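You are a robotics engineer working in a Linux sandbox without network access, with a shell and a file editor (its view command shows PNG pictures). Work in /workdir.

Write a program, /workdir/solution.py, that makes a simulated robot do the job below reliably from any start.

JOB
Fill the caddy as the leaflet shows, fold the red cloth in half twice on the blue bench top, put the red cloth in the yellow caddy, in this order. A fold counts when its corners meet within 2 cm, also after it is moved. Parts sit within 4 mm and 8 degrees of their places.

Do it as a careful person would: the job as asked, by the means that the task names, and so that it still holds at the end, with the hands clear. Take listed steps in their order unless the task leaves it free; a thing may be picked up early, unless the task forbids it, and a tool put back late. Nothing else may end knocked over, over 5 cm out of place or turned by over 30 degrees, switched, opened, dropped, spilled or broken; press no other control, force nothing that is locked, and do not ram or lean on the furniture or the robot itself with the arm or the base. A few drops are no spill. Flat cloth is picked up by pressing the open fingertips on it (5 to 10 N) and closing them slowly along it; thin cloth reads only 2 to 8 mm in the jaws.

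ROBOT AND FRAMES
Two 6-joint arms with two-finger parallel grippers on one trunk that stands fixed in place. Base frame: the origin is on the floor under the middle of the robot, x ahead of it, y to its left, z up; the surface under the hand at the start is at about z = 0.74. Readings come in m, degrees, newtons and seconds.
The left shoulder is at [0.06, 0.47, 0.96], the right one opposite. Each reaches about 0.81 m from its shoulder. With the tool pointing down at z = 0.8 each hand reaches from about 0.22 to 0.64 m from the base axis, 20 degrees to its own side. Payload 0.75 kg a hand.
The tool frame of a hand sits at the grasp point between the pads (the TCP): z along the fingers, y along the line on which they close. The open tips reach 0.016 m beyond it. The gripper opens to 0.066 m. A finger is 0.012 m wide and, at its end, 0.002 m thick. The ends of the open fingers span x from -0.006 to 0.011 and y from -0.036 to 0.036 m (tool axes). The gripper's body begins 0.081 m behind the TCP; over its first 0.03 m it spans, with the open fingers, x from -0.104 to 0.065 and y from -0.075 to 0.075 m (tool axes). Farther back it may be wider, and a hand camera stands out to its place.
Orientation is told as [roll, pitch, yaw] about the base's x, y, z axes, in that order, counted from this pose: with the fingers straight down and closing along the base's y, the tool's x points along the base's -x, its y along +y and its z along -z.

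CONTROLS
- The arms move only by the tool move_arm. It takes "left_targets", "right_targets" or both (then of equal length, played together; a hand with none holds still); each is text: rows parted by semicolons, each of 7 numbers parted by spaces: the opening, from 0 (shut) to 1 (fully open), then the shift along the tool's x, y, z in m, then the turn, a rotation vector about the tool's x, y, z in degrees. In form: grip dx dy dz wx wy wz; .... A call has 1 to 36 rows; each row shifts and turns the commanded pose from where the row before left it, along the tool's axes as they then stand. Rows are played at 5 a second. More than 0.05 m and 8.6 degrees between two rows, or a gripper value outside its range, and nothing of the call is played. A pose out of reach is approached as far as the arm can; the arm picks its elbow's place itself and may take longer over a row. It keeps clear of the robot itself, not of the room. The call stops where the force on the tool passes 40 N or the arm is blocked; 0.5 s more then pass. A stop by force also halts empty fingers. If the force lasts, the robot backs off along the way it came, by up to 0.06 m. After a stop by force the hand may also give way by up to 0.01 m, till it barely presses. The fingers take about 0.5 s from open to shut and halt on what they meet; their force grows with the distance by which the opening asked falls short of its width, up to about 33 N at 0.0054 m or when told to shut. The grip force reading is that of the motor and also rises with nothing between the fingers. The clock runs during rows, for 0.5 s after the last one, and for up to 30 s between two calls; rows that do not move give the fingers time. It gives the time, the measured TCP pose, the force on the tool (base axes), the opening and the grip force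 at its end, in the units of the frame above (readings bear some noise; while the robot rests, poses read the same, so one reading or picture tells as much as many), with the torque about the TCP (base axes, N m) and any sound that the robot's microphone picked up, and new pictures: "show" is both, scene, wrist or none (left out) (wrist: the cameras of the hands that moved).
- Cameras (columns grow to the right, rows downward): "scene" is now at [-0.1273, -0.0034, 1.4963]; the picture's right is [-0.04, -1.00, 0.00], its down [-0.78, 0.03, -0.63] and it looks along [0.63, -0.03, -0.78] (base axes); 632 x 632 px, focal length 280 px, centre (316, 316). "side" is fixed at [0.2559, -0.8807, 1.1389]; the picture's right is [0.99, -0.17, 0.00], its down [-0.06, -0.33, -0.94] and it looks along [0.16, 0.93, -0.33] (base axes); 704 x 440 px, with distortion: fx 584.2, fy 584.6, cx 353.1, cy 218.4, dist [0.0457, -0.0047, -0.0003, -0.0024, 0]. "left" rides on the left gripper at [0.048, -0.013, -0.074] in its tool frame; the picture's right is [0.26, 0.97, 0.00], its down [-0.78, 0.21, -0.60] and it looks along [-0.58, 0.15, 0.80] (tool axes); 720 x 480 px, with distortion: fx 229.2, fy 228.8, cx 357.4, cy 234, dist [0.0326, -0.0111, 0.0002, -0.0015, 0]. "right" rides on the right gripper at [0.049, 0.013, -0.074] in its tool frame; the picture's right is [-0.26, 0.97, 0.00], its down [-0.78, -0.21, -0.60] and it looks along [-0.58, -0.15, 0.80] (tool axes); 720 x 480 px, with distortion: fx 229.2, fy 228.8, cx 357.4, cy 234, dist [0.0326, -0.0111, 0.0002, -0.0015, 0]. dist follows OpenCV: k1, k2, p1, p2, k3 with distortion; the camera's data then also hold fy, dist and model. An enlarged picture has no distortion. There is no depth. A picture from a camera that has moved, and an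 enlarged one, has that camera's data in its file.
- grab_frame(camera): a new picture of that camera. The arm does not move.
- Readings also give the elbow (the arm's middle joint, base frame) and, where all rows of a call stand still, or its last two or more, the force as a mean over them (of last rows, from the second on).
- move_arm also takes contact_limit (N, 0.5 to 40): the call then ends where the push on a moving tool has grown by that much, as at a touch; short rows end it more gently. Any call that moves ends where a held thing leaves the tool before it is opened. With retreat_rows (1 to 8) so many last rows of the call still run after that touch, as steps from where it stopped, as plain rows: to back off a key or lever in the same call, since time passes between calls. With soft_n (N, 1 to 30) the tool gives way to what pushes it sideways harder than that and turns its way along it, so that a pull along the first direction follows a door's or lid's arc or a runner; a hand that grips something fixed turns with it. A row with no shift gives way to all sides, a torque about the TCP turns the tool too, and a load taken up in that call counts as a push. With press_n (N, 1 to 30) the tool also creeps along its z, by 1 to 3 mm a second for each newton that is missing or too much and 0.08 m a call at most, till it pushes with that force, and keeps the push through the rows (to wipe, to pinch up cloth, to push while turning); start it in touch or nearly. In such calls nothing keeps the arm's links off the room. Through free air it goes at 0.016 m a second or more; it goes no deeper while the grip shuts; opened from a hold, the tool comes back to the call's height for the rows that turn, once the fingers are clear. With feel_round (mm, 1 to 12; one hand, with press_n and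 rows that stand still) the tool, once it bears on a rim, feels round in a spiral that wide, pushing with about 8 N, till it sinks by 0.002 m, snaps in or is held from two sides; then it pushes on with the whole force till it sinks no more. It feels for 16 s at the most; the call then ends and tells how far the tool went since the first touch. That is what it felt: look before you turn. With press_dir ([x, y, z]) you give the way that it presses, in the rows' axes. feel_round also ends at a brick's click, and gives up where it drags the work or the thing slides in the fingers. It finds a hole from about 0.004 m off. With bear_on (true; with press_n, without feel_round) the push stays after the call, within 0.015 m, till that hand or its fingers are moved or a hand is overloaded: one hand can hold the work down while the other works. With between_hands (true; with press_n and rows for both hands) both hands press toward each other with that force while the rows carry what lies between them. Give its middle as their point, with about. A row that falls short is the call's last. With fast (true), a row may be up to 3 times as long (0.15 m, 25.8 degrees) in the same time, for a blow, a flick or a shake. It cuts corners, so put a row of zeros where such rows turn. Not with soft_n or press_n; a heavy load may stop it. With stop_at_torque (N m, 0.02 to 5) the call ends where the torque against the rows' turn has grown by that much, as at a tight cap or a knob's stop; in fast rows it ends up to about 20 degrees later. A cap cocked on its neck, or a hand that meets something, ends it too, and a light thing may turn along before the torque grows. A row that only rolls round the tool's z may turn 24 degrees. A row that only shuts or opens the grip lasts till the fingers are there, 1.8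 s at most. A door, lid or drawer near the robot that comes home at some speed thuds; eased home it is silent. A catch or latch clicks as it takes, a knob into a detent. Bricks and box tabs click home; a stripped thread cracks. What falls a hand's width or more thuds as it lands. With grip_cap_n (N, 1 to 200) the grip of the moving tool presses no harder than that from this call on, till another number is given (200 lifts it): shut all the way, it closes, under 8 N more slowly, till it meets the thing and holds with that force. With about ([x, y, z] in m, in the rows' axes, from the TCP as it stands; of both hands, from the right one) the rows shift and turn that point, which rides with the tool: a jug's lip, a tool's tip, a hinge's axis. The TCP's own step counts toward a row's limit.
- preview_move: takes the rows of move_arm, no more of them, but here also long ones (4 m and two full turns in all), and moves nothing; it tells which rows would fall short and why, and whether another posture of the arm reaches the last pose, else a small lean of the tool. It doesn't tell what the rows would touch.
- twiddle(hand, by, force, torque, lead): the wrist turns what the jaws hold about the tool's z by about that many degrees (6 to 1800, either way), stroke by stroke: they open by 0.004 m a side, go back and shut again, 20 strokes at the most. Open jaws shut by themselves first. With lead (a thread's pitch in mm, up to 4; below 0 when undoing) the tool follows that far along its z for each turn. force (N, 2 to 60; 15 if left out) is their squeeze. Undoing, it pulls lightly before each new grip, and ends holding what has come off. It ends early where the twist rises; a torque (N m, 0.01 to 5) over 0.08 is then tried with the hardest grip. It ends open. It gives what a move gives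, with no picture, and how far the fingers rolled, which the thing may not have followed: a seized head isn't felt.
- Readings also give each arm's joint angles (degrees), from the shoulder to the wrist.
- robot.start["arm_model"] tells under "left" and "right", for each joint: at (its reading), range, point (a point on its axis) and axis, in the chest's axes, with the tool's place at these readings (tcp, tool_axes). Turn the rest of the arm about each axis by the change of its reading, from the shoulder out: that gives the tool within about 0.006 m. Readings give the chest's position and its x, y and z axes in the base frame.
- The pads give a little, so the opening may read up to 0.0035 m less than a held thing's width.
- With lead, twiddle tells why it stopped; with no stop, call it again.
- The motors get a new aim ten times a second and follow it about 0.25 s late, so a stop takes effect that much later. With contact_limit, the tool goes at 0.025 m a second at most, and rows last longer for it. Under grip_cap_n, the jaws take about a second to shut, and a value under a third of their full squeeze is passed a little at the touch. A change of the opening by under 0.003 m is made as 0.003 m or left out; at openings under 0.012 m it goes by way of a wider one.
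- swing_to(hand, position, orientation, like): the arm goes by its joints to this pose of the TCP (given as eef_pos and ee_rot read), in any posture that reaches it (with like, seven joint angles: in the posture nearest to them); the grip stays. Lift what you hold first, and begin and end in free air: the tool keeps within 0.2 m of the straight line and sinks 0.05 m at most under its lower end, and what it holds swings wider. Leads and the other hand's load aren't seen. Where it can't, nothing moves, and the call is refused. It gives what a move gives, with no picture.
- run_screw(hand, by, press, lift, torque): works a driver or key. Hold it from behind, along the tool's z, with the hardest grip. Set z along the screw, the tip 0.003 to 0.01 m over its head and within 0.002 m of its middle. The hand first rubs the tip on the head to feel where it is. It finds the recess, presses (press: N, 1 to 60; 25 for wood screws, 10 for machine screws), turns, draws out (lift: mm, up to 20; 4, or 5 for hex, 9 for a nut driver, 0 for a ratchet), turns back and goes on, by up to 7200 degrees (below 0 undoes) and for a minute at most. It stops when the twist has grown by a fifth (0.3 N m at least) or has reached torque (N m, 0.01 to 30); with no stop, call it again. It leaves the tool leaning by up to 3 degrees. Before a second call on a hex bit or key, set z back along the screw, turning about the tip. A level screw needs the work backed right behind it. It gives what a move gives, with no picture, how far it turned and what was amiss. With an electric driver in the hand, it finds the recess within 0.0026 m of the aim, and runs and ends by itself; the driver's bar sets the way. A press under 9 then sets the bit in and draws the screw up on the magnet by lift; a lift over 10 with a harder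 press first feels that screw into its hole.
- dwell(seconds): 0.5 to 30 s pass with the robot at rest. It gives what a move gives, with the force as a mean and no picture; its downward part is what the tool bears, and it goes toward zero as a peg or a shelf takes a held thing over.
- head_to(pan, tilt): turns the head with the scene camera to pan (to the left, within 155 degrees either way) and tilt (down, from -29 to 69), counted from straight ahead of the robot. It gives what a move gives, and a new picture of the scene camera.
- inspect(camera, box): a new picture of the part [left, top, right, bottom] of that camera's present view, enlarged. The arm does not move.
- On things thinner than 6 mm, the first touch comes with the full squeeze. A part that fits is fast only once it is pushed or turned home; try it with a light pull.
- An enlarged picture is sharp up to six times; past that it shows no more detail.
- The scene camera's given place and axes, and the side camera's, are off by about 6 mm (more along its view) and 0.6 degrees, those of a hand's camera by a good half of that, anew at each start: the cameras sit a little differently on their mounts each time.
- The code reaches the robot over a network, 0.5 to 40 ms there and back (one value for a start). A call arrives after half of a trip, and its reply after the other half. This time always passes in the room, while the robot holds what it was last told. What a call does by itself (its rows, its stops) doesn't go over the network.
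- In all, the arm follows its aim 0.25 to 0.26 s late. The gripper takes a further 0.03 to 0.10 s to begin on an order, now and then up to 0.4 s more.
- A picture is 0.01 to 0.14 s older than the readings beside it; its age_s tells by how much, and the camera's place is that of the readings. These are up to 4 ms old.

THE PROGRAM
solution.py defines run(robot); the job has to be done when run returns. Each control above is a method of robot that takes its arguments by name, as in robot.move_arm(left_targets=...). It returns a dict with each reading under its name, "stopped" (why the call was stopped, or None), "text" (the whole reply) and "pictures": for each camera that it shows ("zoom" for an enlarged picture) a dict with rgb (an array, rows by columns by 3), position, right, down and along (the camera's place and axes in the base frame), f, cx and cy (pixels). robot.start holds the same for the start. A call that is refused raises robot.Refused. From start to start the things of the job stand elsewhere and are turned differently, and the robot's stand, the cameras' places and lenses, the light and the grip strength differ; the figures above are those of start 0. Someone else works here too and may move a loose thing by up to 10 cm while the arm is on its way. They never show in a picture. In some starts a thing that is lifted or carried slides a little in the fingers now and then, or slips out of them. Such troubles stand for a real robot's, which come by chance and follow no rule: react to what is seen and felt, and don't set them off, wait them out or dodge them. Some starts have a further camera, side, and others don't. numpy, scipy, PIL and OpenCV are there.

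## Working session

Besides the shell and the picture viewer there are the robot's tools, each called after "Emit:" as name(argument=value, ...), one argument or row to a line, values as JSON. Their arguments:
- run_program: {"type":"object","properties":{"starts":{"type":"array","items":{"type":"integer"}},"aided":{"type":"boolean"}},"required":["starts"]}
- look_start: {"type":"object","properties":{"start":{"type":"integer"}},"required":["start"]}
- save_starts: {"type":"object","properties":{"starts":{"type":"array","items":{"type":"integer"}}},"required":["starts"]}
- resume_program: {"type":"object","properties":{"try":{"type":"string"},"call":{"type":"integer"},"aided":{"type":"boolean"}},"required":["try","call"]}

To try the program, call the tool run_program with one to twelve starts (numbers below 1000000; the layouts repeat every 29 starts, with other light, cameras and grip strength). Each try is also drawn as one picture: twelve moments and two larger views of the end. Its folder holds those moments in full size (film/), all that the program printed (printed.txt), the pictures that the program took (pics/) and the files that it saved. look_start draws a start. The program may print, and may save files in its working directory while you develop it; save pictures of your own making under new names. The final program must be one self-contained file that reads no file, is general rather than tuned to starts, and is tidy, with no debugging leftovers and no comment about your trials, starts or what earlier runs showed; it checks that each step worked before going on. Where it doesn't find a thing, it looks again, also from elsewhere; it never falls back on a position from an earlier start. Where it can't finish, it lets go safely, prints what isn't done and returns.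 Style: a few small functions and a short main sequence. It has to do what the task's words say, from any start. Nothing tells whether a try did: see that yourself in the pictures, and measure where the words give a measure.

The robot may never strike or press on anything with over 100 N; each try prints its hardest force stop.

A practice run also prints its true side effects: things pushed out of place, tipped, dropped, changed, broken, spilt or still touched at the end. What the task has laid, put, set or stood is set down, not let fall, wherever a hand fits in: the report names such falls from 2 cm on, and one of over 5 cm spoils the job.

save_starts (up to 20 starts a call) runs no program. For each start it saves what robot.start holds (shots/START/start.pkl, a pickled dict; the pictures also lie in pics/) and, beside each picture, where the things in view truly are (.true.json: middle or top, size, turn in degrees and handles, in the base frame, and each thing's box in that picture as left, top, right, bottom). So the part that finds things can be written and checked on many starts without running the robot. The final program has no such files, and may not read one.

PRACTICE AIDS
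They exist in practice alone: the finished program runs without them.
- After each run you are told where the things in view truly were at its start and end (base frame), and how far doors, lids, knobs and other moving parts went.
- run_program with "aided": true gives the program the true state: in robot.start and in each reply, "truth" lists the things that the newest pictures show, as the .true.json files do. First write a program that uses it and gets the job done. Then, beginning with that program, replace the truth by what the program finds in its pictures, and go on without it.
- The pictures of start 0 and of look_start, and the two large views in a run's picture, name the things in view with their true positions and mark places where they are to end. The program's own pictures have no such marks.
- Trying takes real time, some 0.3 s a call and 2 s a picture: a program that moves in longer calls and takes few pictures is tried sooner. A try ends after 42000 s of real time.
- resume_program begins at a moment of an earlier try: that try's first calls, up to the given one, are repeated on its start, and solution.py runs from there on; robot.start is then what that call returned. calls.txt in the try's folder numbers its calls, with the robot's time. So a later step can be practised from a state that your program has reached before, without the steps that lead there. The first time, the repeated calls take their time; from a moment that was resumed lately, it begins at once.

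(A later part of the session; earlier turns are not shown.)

```bash
cd /workdir && cat src/b_view.py src/b_item.py | grep -v '#DEV'
```

```text
# ---------------------------------------------------------------- pictures

MOUNT_SPREAD = np.array([0.0025, 0.0025, 0.0035, 0.004, 0.004, 0.004])   # how far a hand's camera may sit off its place


class View:
    """A picture with its camera's pose and lens."""

    def __init__(self, picture):
        axes = np.c_[picture["right"], picture["down"], picture["along"]]
        self.rgb = cv2.GaussianBlur(picture["rgb"].astype(np.float32), (0, 0), 0.8)
        self.told = frame(Rotation.from_matrix(axes).as_matrix(), picture["position"])
        self.pose = self.told
        self.focal = np.array([picture["f"], picture.get("fy", picture["f"])])
        self.centre = np.array([picture["cx"], picture["cy"]]) - 0.5
        self.dist = np.array(picture.get("dist", np.zeros(5)), float)

    def pixel(self, points, pose=None):
        """Where points of the base frame show; those behind the camera fall outside."""
        local = apply(inv(self.pose if pose is None else pose), points)
        x, y = (np.clip(local[..., i] / np.maximum(local[..., 2], 1e-4), -2.2, 2.2) for i in (0, 1))
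        k1, k2, p1, p2, k3 = self.dist
        r = np.minimum(x * x + y * y, 4)
        return self.centre + self.focal * np.stack(
            [x * k + 2 * p1 * x * y + p2 * (r + 2 * x * x), y * k + p1 * (r + 2 * y * y) + 2 * p2 * x * y], -1)

    def on_plane(self, pixels, height):
        """The points at a given height that show at pixels of an undistorted picture."""
        flat = (pixels - self.centre) / self.focal
        rays = np.insert(flat, 2, 1, axis=-1) @ self.pose[:3, :3].T
        return self.pose[:3, 3] + rays * (height - self.pose[2, 3]) / rays[..., 2:]

    def outline(self, mask, height):
        """The outline of the mask's largest patch, taken to lie at a given height."""
        mask = cv2.morphologyEx(mask.astype(np.uint8), cv2.MORPH_CLOSE, np.ones((3, 3)))
        patches = cv2.findContours(mask, cv2.RETR_EXTERNAL, cv2.CHAIN_APPROX_NONE)[0]
        if not patches:
            raise Trouble("nothing of that colour is in view")
        return self.on_plane(max(patches, key=cv2.contourArea)[:, 0], height)

    def blank(self, image, points):
        """Clear the part of an image that the points span."""
        return cv2.fillConvexPoly(image, cv2.convexHull(self.pixel(points).astype(np.int32)), 0)

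    def box(self, points):
        """The part of the picture that holds the points."""
        pixels, size = self.pixel(points), np.array(self.rgb.shape[1::-1])
        low, high = np.clip(pixels.min(0), 0, size), np.clip(pixels.max(0), 0, size)
        half = size / 2 * np.clip(((high - low) / size).max(), 1 / 6, 1)
        middle = np.clip((low + high) / 2, half, size - half)
        return [int(round(v)) for v in np.r_[middle - half, middle + half]]


def sample(image, pixels):
    pixels = pixels.astype(np.float32)
    return cv2.remap(image, pixels[..., 0], pixels[..., 1], cv2.INTER_LINEAR, borderValue=(np.nan,) * 4)


def yellowness(rgb):
    """From 0.2 to 0.6 on the caddy, about 0 on wood and white, below 0 on the bench."""
    red, green, blue = np.moveaxis(rgb, -1, 0)
    return (green - blue - np.abs(red - green)) / (rgb.max(-1) + 10)


def middles(ends):
    """Middle and outward normal of short edges given by the pixels of their two ends."""
    return ends.mean(0), unit((ends[1] - ends[0])[..., ::-1] * [-1, 1])


def fit_edges(project, strength, spread, reaches):
    """Fit a model's edges to a picture.

    project(x) gives the edges' ends in pixels, strength(pixels) the step across them along
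    rows of pixels; spread is the prior's deviation of x. Gives x, its information matrix and
    which edges were met.
    """
    x, prior = np.zeros(len(spread)), np.diag(1 / np.square(spread))
    for reach in reaches:
        middle, normal = middles(project(x))
        steps = np.arange(-reach - 2, reach + 2.1, 0.5)
        step = np.nan_to_num(strength(middle[:, None] + steps[:, None] * normal[:, None]))
        peaks = (step[:, 1:-1] > 1) & (step[:, 1:-1] >= np.maximum(step[:, :-2], step[:, 2:]))
        steps, seen = steps[2:-2], peaks.any(1)
        best = np.argmax(peaks * (step * np.exp(-0.5 * (steps / reach) ** 2))[:, 1:-1], 1) + 1
        before, peak, after = (step[np.arange(len(step)), best + i] for i in (-1, 0, 1))
        fine = 0.25 * np.clip((before - after) / np.minimum(before - 2 * peak + after, -1e-6), -2, 2)
        found = middle + (steps[best] + fine)[:, None] * normal
        for scale in reach / np.array([3, 3, 5, 5]):
            miss, slope = slopes(lambda y: ((project(y).mean(0) - found) * normal).sum(1), x)
            weight = seen / (2 * scale * (1 + (miss / scale) ** 2)) ** 2
            information = slope.T @ (slope * weight[:, None])
            x = x - np.linalg.solve(information + prior, slope.T @ (weight * miss) + prior @ x)
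    return x, information, seen & (np.abs(miss) < reaches[-1] / 3)


def fit_fingers(view, mount):
    """The error of a hand camera's mount, from the dark ends of the open fingers; its information; the edges met."""
    outline = np.array([(0.0167, 0.0509, -0.024), (0.0082, 0.0346, 0.016), (0.0082, 0.033, 0.016),
                        (-0.0017, 0.033, 0.016), (-0.0043, 0.033, 0.002)])
    lines = [np.linspace(a, b, int(norm(b - a) / 0.0015) + 1)[1:-1] for a, b in itertools.pairwise(outline)]
    edges = np.concatenate([[line[:-1], line[1:]] for line in lines], 1)
    edges, bright = np.concatenate([edges, edges[::-1] * [1, -1, 1]], 1), view.rgb.max(2)

    def strength(pixels):
        rows = sample(bright, pixels)
        return (rows[:, 4:] - rows[:, :-4]) / 8

    def fit(start):
        x, information, met = fit_edges(lambda x: view.pixel(edges, mount @ nudge(start + x)), strength,
                                        2 * MOUNT_SPREAD, (12, 8, 5, 3, 3))
        return start + x, information, met

    return max((fit(np.r_[shift, np.zeros(4)]) for shift in itertools.product((-0.005, 0, 0.005), repeat=2)),
               key=lambda fit: fit[2].sum())


# ---------------------------------------------------------------- the caddy

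def caddy_edges(eye):
    """Short edges on the caddy's outline and round its holes, seen from a point; all in the caddy's frame.

    The yellow lies to their left. Also tells which of them are rims of plain holes.
    """
    corners = [(-0.13, -0.124), (0.07, -0.124), (0.13, -0.124), (0.13, 0.124), (0.07, 0.124), (-0.13, 0.124)]
    edges = []
    for a, b in itertools.pairwise(np.insert(corners + corners[:1], 2, 0, axis=1)):
        height = 0 if np.cross(eye - a, b - a)[2] > 0 else RIM if min(a[0], b[0]) > 0 else WALL
        shares = np.arange(0.0035, norm(b - a), 0.007)
        edges += [(a + unit(b - a) * share + UP * height, unit(b - a), False) for share in shares]
    for (x, y, radius), angle in itertools.product(HOLES.values(), rad(np.arange(0, 360, 12))):
        plain = radius < 0.015
        edges.append(([x, y, RIM] + along(angle) * (radius if plain else 0.0227), along(angle - np.pi / 2), plain))
    points, ways, plain = map(np.array, zip(*edges))
    return points + 0.0005 * np.array([-1, 1])[:, None, None] * ways, plain


def best_overlap(view, poses, blur=2):
    """Of many similar poses of the caddy, the one whose edges lie best on the picture's."""
    edges, plain = caddy_edges(apply(inv(poses[len(poses) // 2]), view.pose[:3, 3]))
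    score = cv2.GaussianBlur(np.clip(yellowness(view.rgb), 0, 0.2), (0, 0), blur)
    middle, normal = middles(view.pixel(apply_each(poses, edges[:, ~plain])))
    inner, outer = (sample(score, middle + side * blur * normal) for side in (-1.5, 1.5))
    return poses[np.argmax(np.nansum(inner - outer, 1))]


def fit_caddy(view, caddy, spread=(0.01, 0.04), reaches=(24, 14, 8, 5, 3, 3)):
    """The camera pose from which the caddy looks as it does, its information, and the edges met."""
    edges, plain = caddy_edges(apply(inv(caddy), view.pose[:3, 3]))
    edges = apply(caddy, edges)

    def strength(pixels):
        rows = sample(view.rgb, pixels)
        wide = np.pad(rows, ((0, 0), (8, 3), (0, 0)), "edge")
        yellow, red = yellowness(wide), wide[..., 0] + 1
        inner = np.minimum(yellow[:, :-15], yellow[:, 5:-10])
        fall = np.where(plain[:, None], 1 - red[:, 15:] / red[:, 5:-10], inner - yellow[:, 15:])
        return norm(rows[:, :-4] - rows[:, 4:], axis=2) / 12 * np.clip(fall / 0.08 - 1, 0, 1) * (inner > 0.06)

    x, information, met = max((fit_edges(lambda x: view.pixel(edges, view.pose @ nudge(x)), strength, np.repeat(spread, 3),
                                         reaches[first:]) for first in range(len(reaches) - 2)), key=lambda fit: fit[2].sum())
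    return view.pose @ nudge(x), information, met


def search_caddy(view, caddy):
    """The same for a camera whose pose is only roughly known."""
    spins = turn(rad(list(itertools.product(range(-8, 9), range(-8, 9), range(-10, 11, 2)))))
    seen, fits = best_overlap(view, np.array([view.pose @ frame(spin) @ inv(view.pose) @ caddy for spin in spins]), 4), []
    for lean in ((0, 0, 0), (0.04, 0, 0), (-0.04, 0, 0), (0, 0.04, 0), (0, -0.04, 0)):
        guess = seen @ frame(turn(lean))
        eye, information, met = fit_caddy(view, guess)
        fits.append((caddy @ inv(guess) @ eye, information, met))
    return max(fits, key=lambda fit: fit[2].sum())


def spot_caddy(view):
    """The square of the caddy's size that best covers a scene picture's largest yellow patch."""
    outline, squares = view.outline(yellowness(view.rgb) > 0.17, BENCH + 0.015), []
    for yaw in rad(np.arange(0, 90, 1.5)):
        plan = on_bench(outline.mean(0), yaw) @ frame(origin=(-0.32, -0.32, 0))
        hull = cv2.convexHull(np.int32(apply(inv(plan), outline)[:, :2] / 0.004 + 0.5))
        top = cv2.fillConvexPoly(np.zeros((160, 160), np.float32), hull, 1)
        _, score, _, place = cv2.minMaxLoc(cv2.blur(top, (57, 57)) + cv2.blur(top, (65, 65)) - cv2.blur(top, (75, 75)))
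        squares.append((score, yaw, *apply(plan, np.r_[place, 0] * 0.004)))
    _, yaw, *point = max(squares)
    return on_bench(point, yaw)


def find_caddy(view):
    """Search an enlarged scene picture for the caddy's pose."""
    square, fits = spot_caddy(view), []
    for quarter in (0, 90, 180, 270):
        caddy = square @ frame(turn(UP * rad(quarter)))
        for shifts, spins, blur in ((np.arange(-10, 11) * 0.006, np.arange(-9, 10, 3), 5), (np.arange(-4, 5) * 0.003, range(-3, 4), 2)):
            poses = [caddy @ frame(turn(UP * rad(spin))) for spin in spins]
            caddy = best_overlap(view, np.array([shifted(pose, (x, y, 0)) for pose in poses for x in shifts for y in shifts]), blur)
        eye, _, met = fit_caddy(view, caddy, (0.02, 0.03), (8, 5, 3, 3))
        fits.append((view.pose @ inv(eye) @ caddy, met.sum()))
    pose, met = max(fits, key=lambda fit: fit[1])
    if met < 120:
        raise Trouble("the caddy isn't in this picture")
    return pose


# ---------------------------------------------------------------- the cloth and the bench

def redness(rgb):
    """About 0.6 on the cloth; below 0.2 on the bench, the caddy and wood."""
    red, green, blue = np.moveaxis(rgb, -1, 0)
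    return (red - green - np.abs(green - blue)) / (red + 20)


class Cloth:
    """The cloth as a picture shows it. Its corners go near left, near right, far right, far left."""

    def __init__(self, view):
        self.outline = view.outline(redness(view.rgb) > 0.2, BENCH + 0.002)
        angle = rad((cv2.minAreaRect(self.outline[:, :2].astype(np.float32))[2] + 45) % 90 - 45)
        self.corners = np.array([self.outline[np.argmax(self.outline @ along(angle + way))]
                                 for way in rad([135, 225, 315, 45])])
        self.middle = self.corners.mean(0)
        self.leftward = unit(self.corners[0] - self.corners[1])
        self.ahead = np.cross(self.leftward, UP)
        self.width = norm(self.corners[0] - self.corners[1])
        self.sides = norm(self.corners[[3, 2]] - self.corners[[0, 1]], axis=1)
        self.depth = self.sides.max()

    def rim(self, point, way):
        """Where the outline is met from a point within it, along a way."""
        offsets = self.outline - point
        ahead = offsets[(np.abs(offsets @ np.cross(UP, way)) < 0.02) & (offsets @ way > 0)] @ way
        if not len(ahead):
            raise Trouble("the cloth is out of shape")
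        return point + way * np.median(ahead)

    def side_frame(self, right, length):
        """A frame at a right corner, with its y along the near or far side there, fitted over some length."""
        across, onward = ((self.outline - self.corners[right]) @ way for way in (self.leftward, self.ahead))
        side = (np.abs(onward) < 0.035) & (across > 0.02) & (across < length)
        if side.sum() < 10:
            raise Trouble("the cloth is out of shape")
        return on_bench(self.corner(right), heading(self.ahead) - np.polyfit(across[side], onward[side], 1)[0])

    def corner(self, which, later=None):
        """A corner of the box that holds all the layers there, in this picture or a later one."""
        ways, outline = np.array([self.ahead, self.leftward]), (Cloth(later) if later else self).outline
        ways *= np.sign(ways @ (self.corners[which] - self.middle))[:, None]
        corner = outline[np.argmax(outline @ ways.sum(0))]
        near = outline[norm(outline - corner, axis=1) < 0.04]
        return np.percentile(near @ ways.T, 92, axis=0) @ ways + UP * BENCH

    def shows(self, view):
        """Whether another picture has red all over the cloth's inner part, wherever no finger hides it."""
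        rgb = sample(view.rgb, view.pixel(0.7 * self.outline[None] + 0.3 * self.middle))
        red = redness(rgb)[rgb.max(-1) > 70] > 0.2
        return red.sum() > 0.9 * len(red)

    def fit(self, view):
        """The camera pose from which the outline looks as it does, its information, and the edges met."""
        red, edges = redness(view.rgb), np.stack([self.outline[:-12:8], self.outline[12::8]])

        def strength(pixels):
            rows = sample(red, pixels)
            return (rows[:, :-4] - rows[:, 4:]) / 0.1 * (sample(view.rgb.max(2), pixels)[:, 4:] > 70)

        fits = [fit_edges(lambda x: view.pixel(edges, view.pose @ nudge(x)), strength, np.repeat([0.008, 0.015], 3),
                          (*wide, 24, 12, 6, 4)) for wide in ((), (50, 36, 24))]
        x, information, met = max(fits, key=lambda fit: fit[2].sum())
        return view.pose @ nudge(x), information, met


def find_brink(view, xs, ys):
    """Which of the ys is the bench's left edge, where its blue gives way to the pale wall beyond."""
    rgb = sample(view.rgb, view.pixel(np.stack(np.broadcast_arrays(xs[:, None], ys, BENCH), -1)))
    inner, outer = rgb[:, :-8] + 1, rgb[:, 8:] + 1
    steps = np.log(outer[..., 0] / inner[..., 0])
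    fading = np.log(inner[..., 2] / outer[..., 2]) + steps
    steps = np.where((inner[..., 2] > np.maximum(inner[..., 0], 70)) & (fading > 0.1), steps, 0)
    score = np.convolve(np.nan_to_num(steps).clip(0).mean(0), np.ones(5) / 5, "same")
    if score.max() < 0.03:
        raise Trouble("the bench's edge isn't in view")
    return ys[4 + score.argmax()]
# ---------------------------------------------------------------- the parts

Part = collections.namedtuple("Part", "name cap body height radius shoulder cap_radius cap_foot grip shiny", defaults=[False])
BOTTLE = (0.085, 0.0177, 0.06, 0.0135, 0.07, 0.087)
PEN = (0.125, 0.0067, 0.1, 0.0077, 0.1, 0.114)
PARTS = [*(Part(colour, colour, "white", *BOTTLE) for colour in ("purple", "blue", "green", "red")),
         Part("spirit", "black", "black", 0.089, 0.0124, 0.062, 0.0095, 0.072, 0.089, shiny=True),
         Part("thermometer", "orange", "grey", *PEN, shiny=True), Part("marker", "black", "black", *PEN)]

UPRIGHT = [np.eye(3)]               # the axes of a part that stands, and of one that has fallen over
LYING = [turn(UP * yaw) @ turn([0, np.pi / 2, 0]) for yaw in rad(np.arange(0, 360, 6))]

PALETTE = [                         # how things show, in shade and in gloss
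    ("bench", 130, 155, 180), ("bench", 158, 176, 200), ("white", 215, 215, 215), ("grey", 115, 120, 132),
    ("black", 55, 52, 56), ("black", 85, 84, 90), ("yellow", 200, 175, 50), ("yellow", 235, 225, 150),
    ("yellow", 160, 130, 30), ("orange", 225, 135, 50), ("orange", 230, 160, 95), ("purple", 170, 88, 208),
    ("purple", 170, 122, 205), ("blue", 70, 125, 215), ("blue", 105, 155, 230), ("green", 80, 187, 117),
    ("green", 104, 182, 146), ("red", 217, 86, 85), ("red", 225, 135, 133)]


def colours(view):
    """For each pixel, the name of the nearest colour of the palette; the bench sets the white balance."""
    def tone(rgb):
        return np.log(np.asarray(rgb) + 12) @ [[1.6, 0, 0.15], [-1.6, 1, 0.15], [0, -1, 0.15]]

    ahead = view.on_plane(np.indices(view.rgb.shape[:2])[::-1].transpose(1, 2, 0), BENCH)[..., 0]
    bench = view.rgb[(view.rgb[..., 2] > 1.1 * view.rgb[..., 0] + 5) & (ahead > 0.25) & (ahead < 0.85)]
    gains = PALETTE[0][1:] / np.median(bench, 0) if len(bench) else np.ones(3)
    tones = tone(view.rgb * np.sqrt(gains * gains.mean()))
    return np.array([name for name, *_ in PALETTE])[np.argmin([norm(tones - tone(rgb), axis=2) for _, *rgb in PALETTE], 0)]


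def coverage(view, mask, feet, axis, heights, widths):
    """For each foot of a part, the share of points at these heights and sideways offsets that fall on the mask."""
    sides = unit(np.cross(axis, feet - view.pose[:3, 3]))[:, None]
    height, width = np.array(list(itertools.product(heights, widths))).T[..., None]
    return np.nan_to_num(sample(mask.astype(np.float32), view.pixel(feet[:, None] + axis * height + sides * width))).mean(1)


def likeness(view, masks, part, feet, axis):
    """For each foot, how well the colours on and round the part's cap and body fit, from 0 to 1."""
    def share(which, heights, widths):
        return coverage(view, masks[which], feet, axis, heights, widths)

    cap, body = np.linspace(part.cap_foot, part.height, 4), np.linspace(part.height - 0.08, part.cap_foot - 0.025, 5)
    inside, outside = np.array([-0.7, 0, 0.7]), np.array([-1, 1])
    return (share(0, cap, inside * part.cap_radius) * (0.4 + 0.6 * share(1, body, inside * part.radius))
            * (1 - share(0, cap, outside * (part.cap_radius + 0.004)))
            * (1 - share(0, [part.height + 1.5 * part.cap_radius + 0.004], inside * part.cap_radius) / 2)
            * (1 - share(1, body, outside * (part.radius + 0.004))))


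def find_part(view, part, attitudes):
    """The likeliest poses of a part in a picture, best first; it is UPRIGHT or LYING."""
    tones = colours(view)
    masks, cap = (tones == part.cap, tones == part.body), (part.cap_foot + part.height) / 2
    height = BENCH + 0.002 + (cap if attitudes is UPRIGHT else part.radius)
    caps = view.on_plane(np.argwhere(masks[0][::2, ::2])[:, ::-1] * 2, height)
    caps = caps[(caps[:, 0] > 0.17) & (caps[:, 0] < 0.8)][:30000]
    caps = caps[::1 + len(caps) * len(attitudes) // 200000]
    scores = np.array([likeness(view, masks, part, caps - axes[:, 2] * cap, axes[:, 2]) for axes in attitudes if len(caps)])
    for _ in range(4):
        if scores.max(initial=0) > 0.15:
            which, where = np.unravel_index(scores.argmax(), scores.shape)
            yield frame(attitudes[which], caps[where]) @ frame(origin=-UP * cap)
            scores = scores * (norm(caps - caps[where], axis=1) > 0.03)


def cap_cover(view, part, pose):
    """The share of a part's cap that shows in its colour."""
    return coverage(view, colours(view) == part.cap, pose[None, :3, 3], pose[:3, 2],
                    np.linspace(part.cap_foot + 0.003, part.height, 5), np.linspace(-0.6, 0.6, 5) * part.cap_radius)[0]


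def plausible(view, part, pose):
    """Whether the cap has its colour there, and a fallen part has bench, caddy or cloth on both sides."""
    ground = (colours(view) == "bench") | (yellowness(view.rgb) > 0.17) | (redness(view.rgb) > 0.2)
    beside = coverage(view, ground, pose[None, :3, 3], pose[:3, 2], np.linspace(-0.015, part.height + 0.015, 9),
                      np.array([-1, 1]) * (part.radius + 0.015))
    return cap_cover(view, part, pose) > 0.22 and (pose[2, 2] > 0.5 or beside[0] > 0.5)


def settled(view, part, pose):
    """A part's seen pose, made upright; or else made level and slid along the line of sight onto the bench."""
    axes, cap, eye = UPRIGHT[0], apply(pose, UP * part.grip), view.pose[:3, 3]
    if pose[2, 2] < 0.5:
        axes = turn(UP * heading(pose[:, 2])) @ LYING[0]
        cap = eye + (cap - eye) * (BENCH + 0.002 + part.radius - eye[2]) / (cap - eye)[2]
    return frame(axes, cap) @ frame(origin=-UP * part.grip)


def part_edges(part, eye):
    """Short edges on a part's outline and under its cap, seen from a point; all in the part's frame."""
    facing, edges = heading(eye), []
    for radius, low, high in ((part.radius, 0.001, part.shoulder), (part.cap_radius, part.cap_foot, part.height - 0.001)):
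        half = np.arccos(min(radius / norm(eye[:2]), 1))
        for side, z in itertools.product((-half, half), np.arange(low + 0.002, high - 0.002, 0.002)):
            edges.append([along(facing + side) * radius + UP * (z + end) for end in (0, 0.0005)])
        rims = [(low, eye[2] > 0 or low > 0.001)] + [(high, eye[2] < high)] * (low > 0.001)
        for z, near in rims:
            for angle in np.linspace(-half, half, 20) if near else np.linspace(half, 2 * np.pi - half, 28):
                edges.append([along(facing + angle + end) * radius + UP * z for end in (-0.02, 0.02)])
    return np.transpose(edges, (1, 0, 2))


def contrast(before, after):
    """Over 1 where two colours differ clearly."""
    return norm(before - after, axis=-1) / (0.0125 * (before + after).mean(-1) + 2)


def fit_part(view, part, pose, spread):
    """A part's pose (origin at its foot) fitted to a picture, and the share of its edges there that were met.

    The spread bounds the shift of its top and its lean from the given pose.
    """
    edges = part_edges(part, apply(inv(pose), view.pose[:3, 3])) - UP * part.height
    smooth, blurred = (cv2.GaussianBlur(view.rgb, (0, 0), sigma) for sigma in (1, 2.5))
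    steps = np.random.default_rng(0).uniform(-1, 1, (3000, 6)) * np.r_[spread, 0]
    tops = pose @ frame(origin=UP * part.height) @ np.array([nudge(step) for step in steps])
    middle, normal = middles(view.pixel(apply_each(tops, edges[:, ::2])))
    scores = np.nansum(np.minimum(contrast(sample(blurred, middle + 2 * normal), sample(blurred, middle - 2 * normal)), 6), 1)

    def strength(pixels):
        rows = sample(smooth, pixels)
        return np.log2(1 + contrast(rows[:, :-4], rows[:, 4:]))

    fits = []
    for top in tops[np.argsort(-scores)[:6]]:
        x, _, met = fit_edges(lambda x: view.pixel(apply(top @ nudge(np.r_[x, 0]), edges)), strength,
                              np.array(spread) / 2, (10, 6, 4, 3, 3))
        top = top @ nudge(np.r_[x, 0])
        shown = np.isfinite(sample(smooth[..., 0], view.pixel(apply(top, edges)))).mean()
        fits.append((top @ frame(origin=-UP * part.height), met.mean() / max(shown, 0.6)))
    return max(fits, key=lambda fit: fit[1])


def fit_foot(view, part, pose, foot):
    """A shiny part mirrors what is under it, so its foot shows well only against a dark hole; edges beyond the
    expected foot are shadows. Gives the pose, leaned about the grip, whose foot lies on such an edge, and how clear that is."""
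    facing = heading(apply(inv(pose), view.pose[:3, 3]))
    arc = [along(facing + angle) * part.radius + UP * 0.001 for angle in np.linspace(-0.7, 0.7, 15)]
    leans = np.arange(-33, 8) * 0.002
    poses = np.array([pose @ frame(turn(along(facing - np.pi / 2) * lean), UP * part.grip) @ frame(origin=-UP * part.grip)
                      for lean in leans + apply(inv(pose), foot) @ along(facing) / part.grip])
    red = np.log(sample(view.rgb[..., 0] + 10, view.pixel(apply_each(poses, np.array([arc]))[0])))
    drops = np.fmax(np.percentile(red[:-4] - red[4:], 20, axis=1), 0.15 * (leans[2:-2] == 0))
    return poses[2 + drops.argmax()], drops.max()


def fit_near(view, part, pose):
    """The same for a part near a pose; where its edges are faint, the search starts from its colours."""
    fits = [fit_part(view, part, pose, (0.015, 0.015, 0.009, 0.02, 0.02))]
    if fits[0][1] < 0.55:
        fits += [fit_part(view, part, pose, spread)
                 for spread in ((0.027, 0.027, 0.012, 0.03, 0.03), (0.012, 0.012, 0.009, 0.13, 0.13))]
        seeded = [fit_part(view, part, guess, (0.004, 0.004, 0.008, 0.02, 0.02))
                  for guess in find_part(view, part, UPRIGHT if pose[2, 2] > 0.5 else LYING)]
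        fits += [fit for fit in seeded if norm((fit[0] - pose)[:2, 3]) < 0.03]
    return max(fits, key=lambda fit: fit[1])
```

```bash
cd /workdir && grep -nE "^(brink|felt|off|STOP|edge|sight left|align|under|shut)" runs/154_start120/log.txt | cut -c1-240 | tail -50; echo; for r in runs/15[34]_start{4,33,62,91,149,178,207,236,265,294}; do [ -d $r ] && { echo $r; grep -E "^(brink|felt|off|STOP)" $r/log.txt | tail -32 | grep -B3 -E "^off " | cut -c1-200; }; done; grep -n "felt" src/c_arm.py
```

```text
16:shut l t 43.8 [0.442 0.164 0.828] [ 2.1 -1.3 -0.2 -0.1 -0.1  0.3] F [-6.0, 3.8, 2.7] gap 0.0252 23.1
34:shut r t 76.4 [ 0.468 -0.111  0.828] [-0.9  0.1 -3.2 -0.1  0.1  0.3] F [-5.2, -5.2, 1.9] gap 0.0256 21.8
67:shut r t 114.1 [ 0.379 -0.248  0.821] [-2.3  1.5 -3.1  0.1  0.1  0.8] F [2.8, 1.4, 7.0] gap 0.0277 21.8
101:shut r t 153.3 [0.252 0.17  0.827] [ 0.6  0.8  1.6  0.1 -0.2 -0.2] F [-5.0, -14.2, 2.0] gap 0.0256 22.5
131:shut r t 189.4 [ 0.252 -0.039  0.825] [ 1.9  2.1  0.1  0.  -0.5  0.6] F [-3.0, -6.5, 1.6] gap 0.0256 22.0
165:shut r t 229.3 [0.334 0.15  0.827] [ 0.5  2.3  0.   0.1 -0.4 -0. ] F [0.5, 2.1, 4.5] gap 0.0184 21.9
199:shut l t 266.5 [0.62  0.233 0.86 ] [ 0.8  0.1  0.8 -0.3  0.2 -0. ] F [-14.2, 5.6, 0.8] gap 0.0144 23.4
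217:shut r t 300.1 [ 0.278 -0.184  0.857] [ 0.5 -0.5 -1.7 -0.3 -0.3 -0.4] F [0.2, 0.1, 6.6] gap 0.0148 22.9
251:shut l t 335.8 [0.616 0.278 0.858] [ 1.2 -1.2  0.4 -0.2 -0.3 -0.1] F [-14.5, 5.5, -0.6] gap 0.0144 23.3
268:shut r t 369.3 [ 0.28  -0.181  0.853] [ 1.1 -1.1 -3.5 -0.3  0.2  0.3] F [-2.3, -2.1, 4.3] gap 0.0148 23.6
310:sight left 49 140 [-2.6 -2.5 -1.9 -0.1  0.  -0.1] True
311:felt [-0. -1.] [0, -1, -1] [4.8, -0.2, 18.5]
316:sight left 50 138 [-0.5  0.5 -0.8  0.1  0.   0. ] True
317:felt [-0. -1.] [0, 0, 1] [8.0, -4.5, 15.9]
322:sight left 103 149 [-0.  -1.8 -0.3  0.2 -0.1 -0.2] True
324:align [-1, 0, 0]
325:felt [-0. -1.] [1, -2, 1] [8.1, 0.2, 24.4]
327:felt [-0. -1.] [1, 2, 3] [-5.6, -3.7, 18.8]
328:felt [-0. -1.] [2, 3, 1] [5.0, 7.8, 16.3]
331:STOP 492.9 stopped in row 2 (left hand): the held thing left the tool; the commanded pose is now the  [([0.4102, 0.4329, 0.7581], [2.7, -0.1, 3.1])]
343:brink 0.9339
344:felt [-0. -1.] [1, 1, 0] [-0.9, -9.4, 15.2]
345:felt [-1. -0.] [0, 3, 0] [2.3, 12.8, -8.8]
346:felt [-1. -0.] [0, 0, -2] [5.8, 19.7, -11.3]
347:off l t 541.4 [0.324 0.958 0.756] [ 3.   0.9 15.8  1.5 -0.5 -0. ] F [-4.8, -20.3, 5.6] gap 0.0 23.8
350:edge [ 107.4 -531.2  -25.3] 0.393
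352:sight left 87 133 [ 1.2  3.3 -2.  -0.1 -0.2 -0. ] True
353:felt [-0. -1.] [-2, -1, -2] [1.9, -0.3, 11.0]
357:edge [ 7.  -6.2 -4.4] 0.393
359:sight left 71 117 [ 1.8  0.3 -2.1  0.2 -0.2  0. ] True
360:felt [-0. -1.] [2, 3, -1] [1.1, -1.0, 9.8]
364:edge [-4.  -5.  -2.4] 0.393
366:align [0, 2, 0]
367:align [5, 2, 0]
368:under l t 597.2 [0.336 0.93  0.747] [ 1.  -0.7  0.4  0.   0.1 -0. ] F [5.8, 19.1, -7.8] gap 0.0659 0.1
369:shut l t 600.2 [0.327 0.947 0.763] [-1.2  1.8  3.7 -0.4 -0.2  0.4] F [-1.3, -6.7, 6.3] gap 0.0032 32.8
374:offset [2, 1, 0]
422:sight left 52 103 [ 1.2 -2.1  0.1 -0.1  0.  -0.2] True
423:felt [-0. -1.] [0, 1, 0] [0.9, 1.5, 14.2]
428:brink 0.9337
429:felt [-0. -1.] [0, 2, 1] [0.2, 0.9, 15.6]
430:STOP 780.8 stopped in row 4 (left hand): the force on the tool passed its limit at 40 N (the readings [([0.3344, 0.939, 0.7364], [-1.7, -5.0, 1.4])]
432:STOP 782.9 stopped in row 2 (left hand): the force on the tool passed its limit at 40 N (the readings [([0.3289, 0.9416, 0.7399], [-2.9, -15.2, 6.5])]
433:STOP 784.9 stopped (left hand): the force on the tool passed its limit at 50 N (the readings are from [([0.3361, 0.928, 0.7421], [-2.9, -14.3, 4.7])]
436:brink 0.9335
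437:STOP 787.0 stopped (left hand): the force on the tool passed its limit at 57 N (the readings are from [([0.3336, 0.9281, 0.7435], [3.1, -0.3, -9.5])]
438:STOP 791.8 stopped in row 2 (left hand): the force on the tool passed its limit at 62 N (the readings [([0.3315, 0.9358, 0.758], [-2.6, -13.3, 5.6])]
442:brink 0.9337
443:felt [-0. -1.] [0, 1, 0] [1.4, 1.1, 14.2]
444:STOP 812.1 stopped in row 4 (left hand): the force on the tool passed its limit at 40 N (the readings [([0.3332, 0.9384, 0.7392], [-1.2, -6.1, 1.2])]

runs/153_start33
brink 0.9267
felt [-0. -1.] [0, 1, 0] [2.3, 1.9, 13.0]
felt [-1. -0.] [-1, 2, 0] [5.2, 27.5, -10.9]
off l t 529.2 [0.324 0.952 0.758] [ 3.1  1.4 18.4  2.  -0.5 -0.4] F [-5.0, -19.8, 4.2] gap 0.0 19.7
--
felt [-0. -1.] [0, 1, 1] [-1.0, -2.4, 16.7]
felt [-1. -0.] [0, 5, 1] [4.9, 20.1, -11.9]
felt [-1. -0.] [0, 0, -3] [4.8, 30.4, -13.4]
off l t 789.1 [0.328 0.955 0.753] [ 4.8  3.7 15.2  1.7 -0.6  0.1] F [-2.9, -17.3, 6.0] gap 0.0 21.5
runs/153_start62
felt [-0. -1.] [2, 0, -1] [-0.6, -0.7, 14.6]
felt [-1. -0.] [0, 3, 0] [1.2, 9.2, -9.9]
felt [-1. -0.] [-1, 0, -2] [4.8, 18.2, -11.8]
off l t 700.6 [0.325 0.942 0.757] [ 4.2  1.9 16.8  1.4 -0.6 -0.2] F [-3.5, -17.1, 4.6] gap 0.0 25.6
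--
felt [-0. -1.] [0, 1, 1] [0.0, -10.4, 16.8]
felt [-1. -0.] [0, 6, 1] [6.0, 26.6, -12.9]
felt [-1. -0.] [2, 0, -2] [4.7, 28.4, -13.4]
off l t 946.5 [0.328 0.944 0.755] [ 4.7  3.5 17.3  1.8 -0.4  0.2] F [-1.2, 0.9, 1.8] gap 0.0 21.7
runs/153_start149
brink 0.9352
felt [-0. -1.] [0, 1, 0] [1.2, 0.7, 13.1]
felt [-1. -0.] [-1, 2, 2] [2.5, 14.4, -9.0]
off l t 553.8 [0.325 0.96  0.759] [ 3.4  1.2 19.3  1.9 -0.5  0.1] F [-5.8, -21.3, 5.5] gap 0.0 26.4
--
brink 0.9358
felt [-0. -1.] [0, 0, 1] [-0.3, -2.4, 15.5]
felt [-1. -0.] [-1, 2, 1] [4.6, 21.7, -12.9]
off l t 818.8 [0.328 0.96  0.754] [ 4.2 -0.2 16.5  1.9 -0.4 -0. ] F [-2.2, -16.6, 4.1] gap 0.0 23.7
runs/154_start178
felt [-0. -1.] [0, 3, -1] [2.1, 4.8, 11.4]
felt [-1. -0.] [0, 4, 0] [7.0, 34.7, -13.4]
felt [-1. -0.] [0, 0, -1] [4.8, 27.8, -9.7]
off l t 728.0 [0.325 0.949 0.756] [ 3.8  4.1 15.8  2.  -0.3  0.3] F [-4.6, -19.9, 5.5] gap 0.0 26.2
--
brink 0.922
felt [-0. -1.] [0, 2, 0] [-0.3, 0.3, 15.5]
felt [-1. -0.] [0, 1, 0] [3.3, 11.2, -8.6]
off l t 963.4 [0.326 0.95  0.756] [ 2.7  3.6 18.8  2.  -0.4 -0.3] F [-3.9, -17.6, 4.8] gap 0.0 25.9
175:            print('felt',way[1:],mm(miss[:3,3]),self.reading('force')) #DEV
```

```bash
cd /workdir && grep -hE "^off " runs/154_start34[0-8]/log.txt | cut -c1-160; ls runs/154_start120 runs/154_start120/film | head -60; sed -n 420,446p runs/154_start120/log.txt | cut -c1-300; grep -nE " 7[78][0-9]\.[0-9] " runs/154_start120/calls.txt | cut -c1-250 | head -30
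```

```text
off l t 421.6 [0.39  0.599 0.744] [-2.2 -2.7  3.5  0.2 -0.5 -0. ] F [-4.1, -3.8, -2.3] gap 0.0 24.0
off l t 577.2 [0.364 0.605 0.738] [-3.5 -2.1  1.4  0.1  0.4  0.2] F [-3.2, -4.8, -1.7] gap 0.0 26.0
off l t 465.6 [0.392 0.645 0.741] [-0.5 -4.5  0.2 -0.1  0.3  0.2] F [-3.2, -5.4, -1.0] gap 0.0 19.1
off l t 668.7 [0.367 0.653 0.739] [-0.5 -1.4  2.5  0.5  0.  -0.3] F [-1.7, -3.6, 0.1] gap 0.0 20.6
off l t 431.1 [0.394 0.65  0.746] [ 1.2 -0.8  5.   0.  -0.3  0.1] F [-5.8, -5.3, -0.3] gap 0.0 15.7
off l t 602.0 [0.366 0.65  0.736] [-1.7 -6.5 -0.6  0.2  0.5 -0.4] F [-1.7, -3.4, -1.5] gap 0.0 17.3
off l t 599.9 [0.399 0.746 0.753] [ 6.5 -1.1 12.5  1.1 -1.3 -0.1] F [-7.5, -10.3, 2.5] gap 0.0 19.1
off l t 779.5 [0.369 0.75  0.739] [ 1.5 -1.9  2.2  0.2 -0.   0.2] F [-2.0, -7.9, 1.5] gap 0.0 18.3
off l t 458.9 [0.395 0.752 0.75 ] [ 2.5  0.6  9.5  0.9 -1.3  0.1] F [-5.2, -7.6, 0.6] gap 0.0 23.9
off l t 643.2 [0.369 0.756 0.743] [ 1.8 -0.4  6.5  1.2 -0.3 -0.1] F [-2.9, -5.7, -0.8] gap 0.0 26.2
off l t 403.9 [0.394 0.64  0.745] [ 1.7 -3.7  4.3  0.1 -0.7  0.1] F [-3.2, -4.5, -1.7] gap 0.0 18.8
off l t 586.1 [0.366 0.648 0.738] [-1.3 -1.2  1.7  0.4  0.2 -0.1] F [-1.5, -4.5, -0.5] gap 0.0 19.4
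off l t 459.7 [0.397 0.757 0.751] [ 4.6 -0.7 10.5  0.9 -1.  -0.1] F [-8.5, -10.6, 1.4] gap 0.0 26.4
off l t 630.7 [0.369 0.758 0.741] [ 1.5 -4.5  4.5  0.8 -0.1  0. ] F [-2.8, -8.7, 2.2] gap 0.0 23.1
runs/154_start120:
calls.txt
d.pkl
fill.pkl
film
film.png
fold.pkl
fold1.pkl
log.txt
pics
pinch.pkl
printed.txt
solution.py
turned.pkl

runs/154_start120/film:
00_0s.png
01_51s.png
02_98s.png
03_194s.png
04_307s.png
05_425s.png
06_522s.png
07_581s.png
08_647s.png
09_767s.png
10_798s.png
11_882s.png
C see 748.2 [503, 588, 6] rel [[1, 18, -5], [0, 3, -3], [2, 17, -1]] S 19 pairs 17 15 0.776 0.27 
  seen [[7, 9], [-1, -1], [1, 2], [14, 12]] box-own [-177, 165] [-145, -57] size [148, 195] 8
sight left 52 103 [ 1.2 -2.1  0.1 -0.1  0.  -0.2] True
felt [-0. -1.] [0, 1, 0] [0.9, 1.5, 14.2]
slid l t 761.1 [0.42  0.661 0.761] [-0.3 -2.  -0.1  0.   0.4 -0. ] F [7.6, 4.2, 11.5] gap 0.0659 0.0
SAVE turned 766.3
C see 767.3 [345, 749, 6] rel [[-4, -17, -5], [-2, -2, -3], [-4, -15, -1]] S 18 pairs 16 15 0.776 0.27 
  seen [[1, 0], [0, 1], [27, 27], [8, -3]] box-own [-9, 0] [20, -168] size [171, 183] 6
brink 0.9337
felt [-0. -1.] [0, 2, 1] [0.2, 0.9, 15.6]
STOP 780.8 stopped in row 4 (left hand): the force on the tool passed its limit at 40 N (the readings [([0.3344, 0.939, 0.7364], [-1.7, -5.0, 1.4])]
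stopped in row 4 (left hand): the force on the tool passed its limit at 40 N (the readings are from after the stop); the commanded pose is now the measured one; trying again
STOP 782.9 stopped in row 2 (left hand): the force on the tool passed its limit at 40 N (the readings [([0.3289, 0.9416, 0.7399], [-2.9, -15.2, 6.5])]
STOP 784.9 stopped (left hand): the force on the tool passed its limit at 50 N (the readings are from [([0.3361, 0.928, 0.7421], [-2.9, -14.3, 4.7])]
C see 785.9 [345, 749, 6] rel [[-4, -17, -5], [-2, -2, -3], [-4, -15, -1]] S 18 pairs 16 15 0.776 0.27 
  seen [[0, 0], [0, 0], [26, 26], [8, -4]] box-own [-9, 0] [20, -168] size [170, 183] 6
brink 0.9335
STOP 787.0 stopped (left hand): the force on the tool passed its limit at 57 N (the readings are from [([0.3336, 0.9281, 0.7435], [3.1, -0.3, -9.5])]
STOP 791.8 stopped in row 2 (left hand): the force on the tool passed its limit at 62 N (the readings [([0.3315, 0.9358, 0.758], [-2.6, -13.3, 5.6])]
stopped in row 2 (left hand): the force on the tool passed its limit at 62 N (the readings are from after the stop); the commanded pose is now the measured one; trying again
C see 798.4 [345, 749, 6] rel [[-4, -17, -5], [-2, -2, -3], [-4, -15, -1]] S 18 pairs 16 15 0.776 0.27 
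  seen [[1, 0], [0, 1], [27, 27], [8, -3]] box-own [-9, 0] [20, -168] size [171, 183] 6
brink 0.9337
felt [-0. -1.] [0, 1, 0] [1.4, 1.1, 14.2]
STOP 812.1 stopped in row 4 (left hand): the force on the tool passed its limit at 40 N (the readings [([0.3332, 0.9384, 0.7392], [-1.2, -6.1, 1.2])]
stopped in row 4 (left hand): the force on the tool passed its limit at 40 N (the readings are from after the stop); the commanded pose is now the measured one; trying again
Traceback (most recent call last):
659:659 770.5 s move_arm
660:660 771.6 s move_arm
661:661 772.9 s move_arm
662:662 774.2 s move_arm
663:663 774.9 s move_arm
664:664 776.2 s move_arm
665:665 777.5 s move_arm
666:666 778.3 s move_arm
667:667 779.4 s move_arm
668:668 780.8 s move_arm
669:669 781.9 s move_arm
670:670 782.9 s move_arm
671:671 783.8 s move_arm
672:672 784.9 s swing_to
673:673 785.9 s head_to
674:674 785.9 s inspect
675:675 786.0 s grab_frame
676:676 786.0 s inspect
677:677 787.0 s swing_to
```

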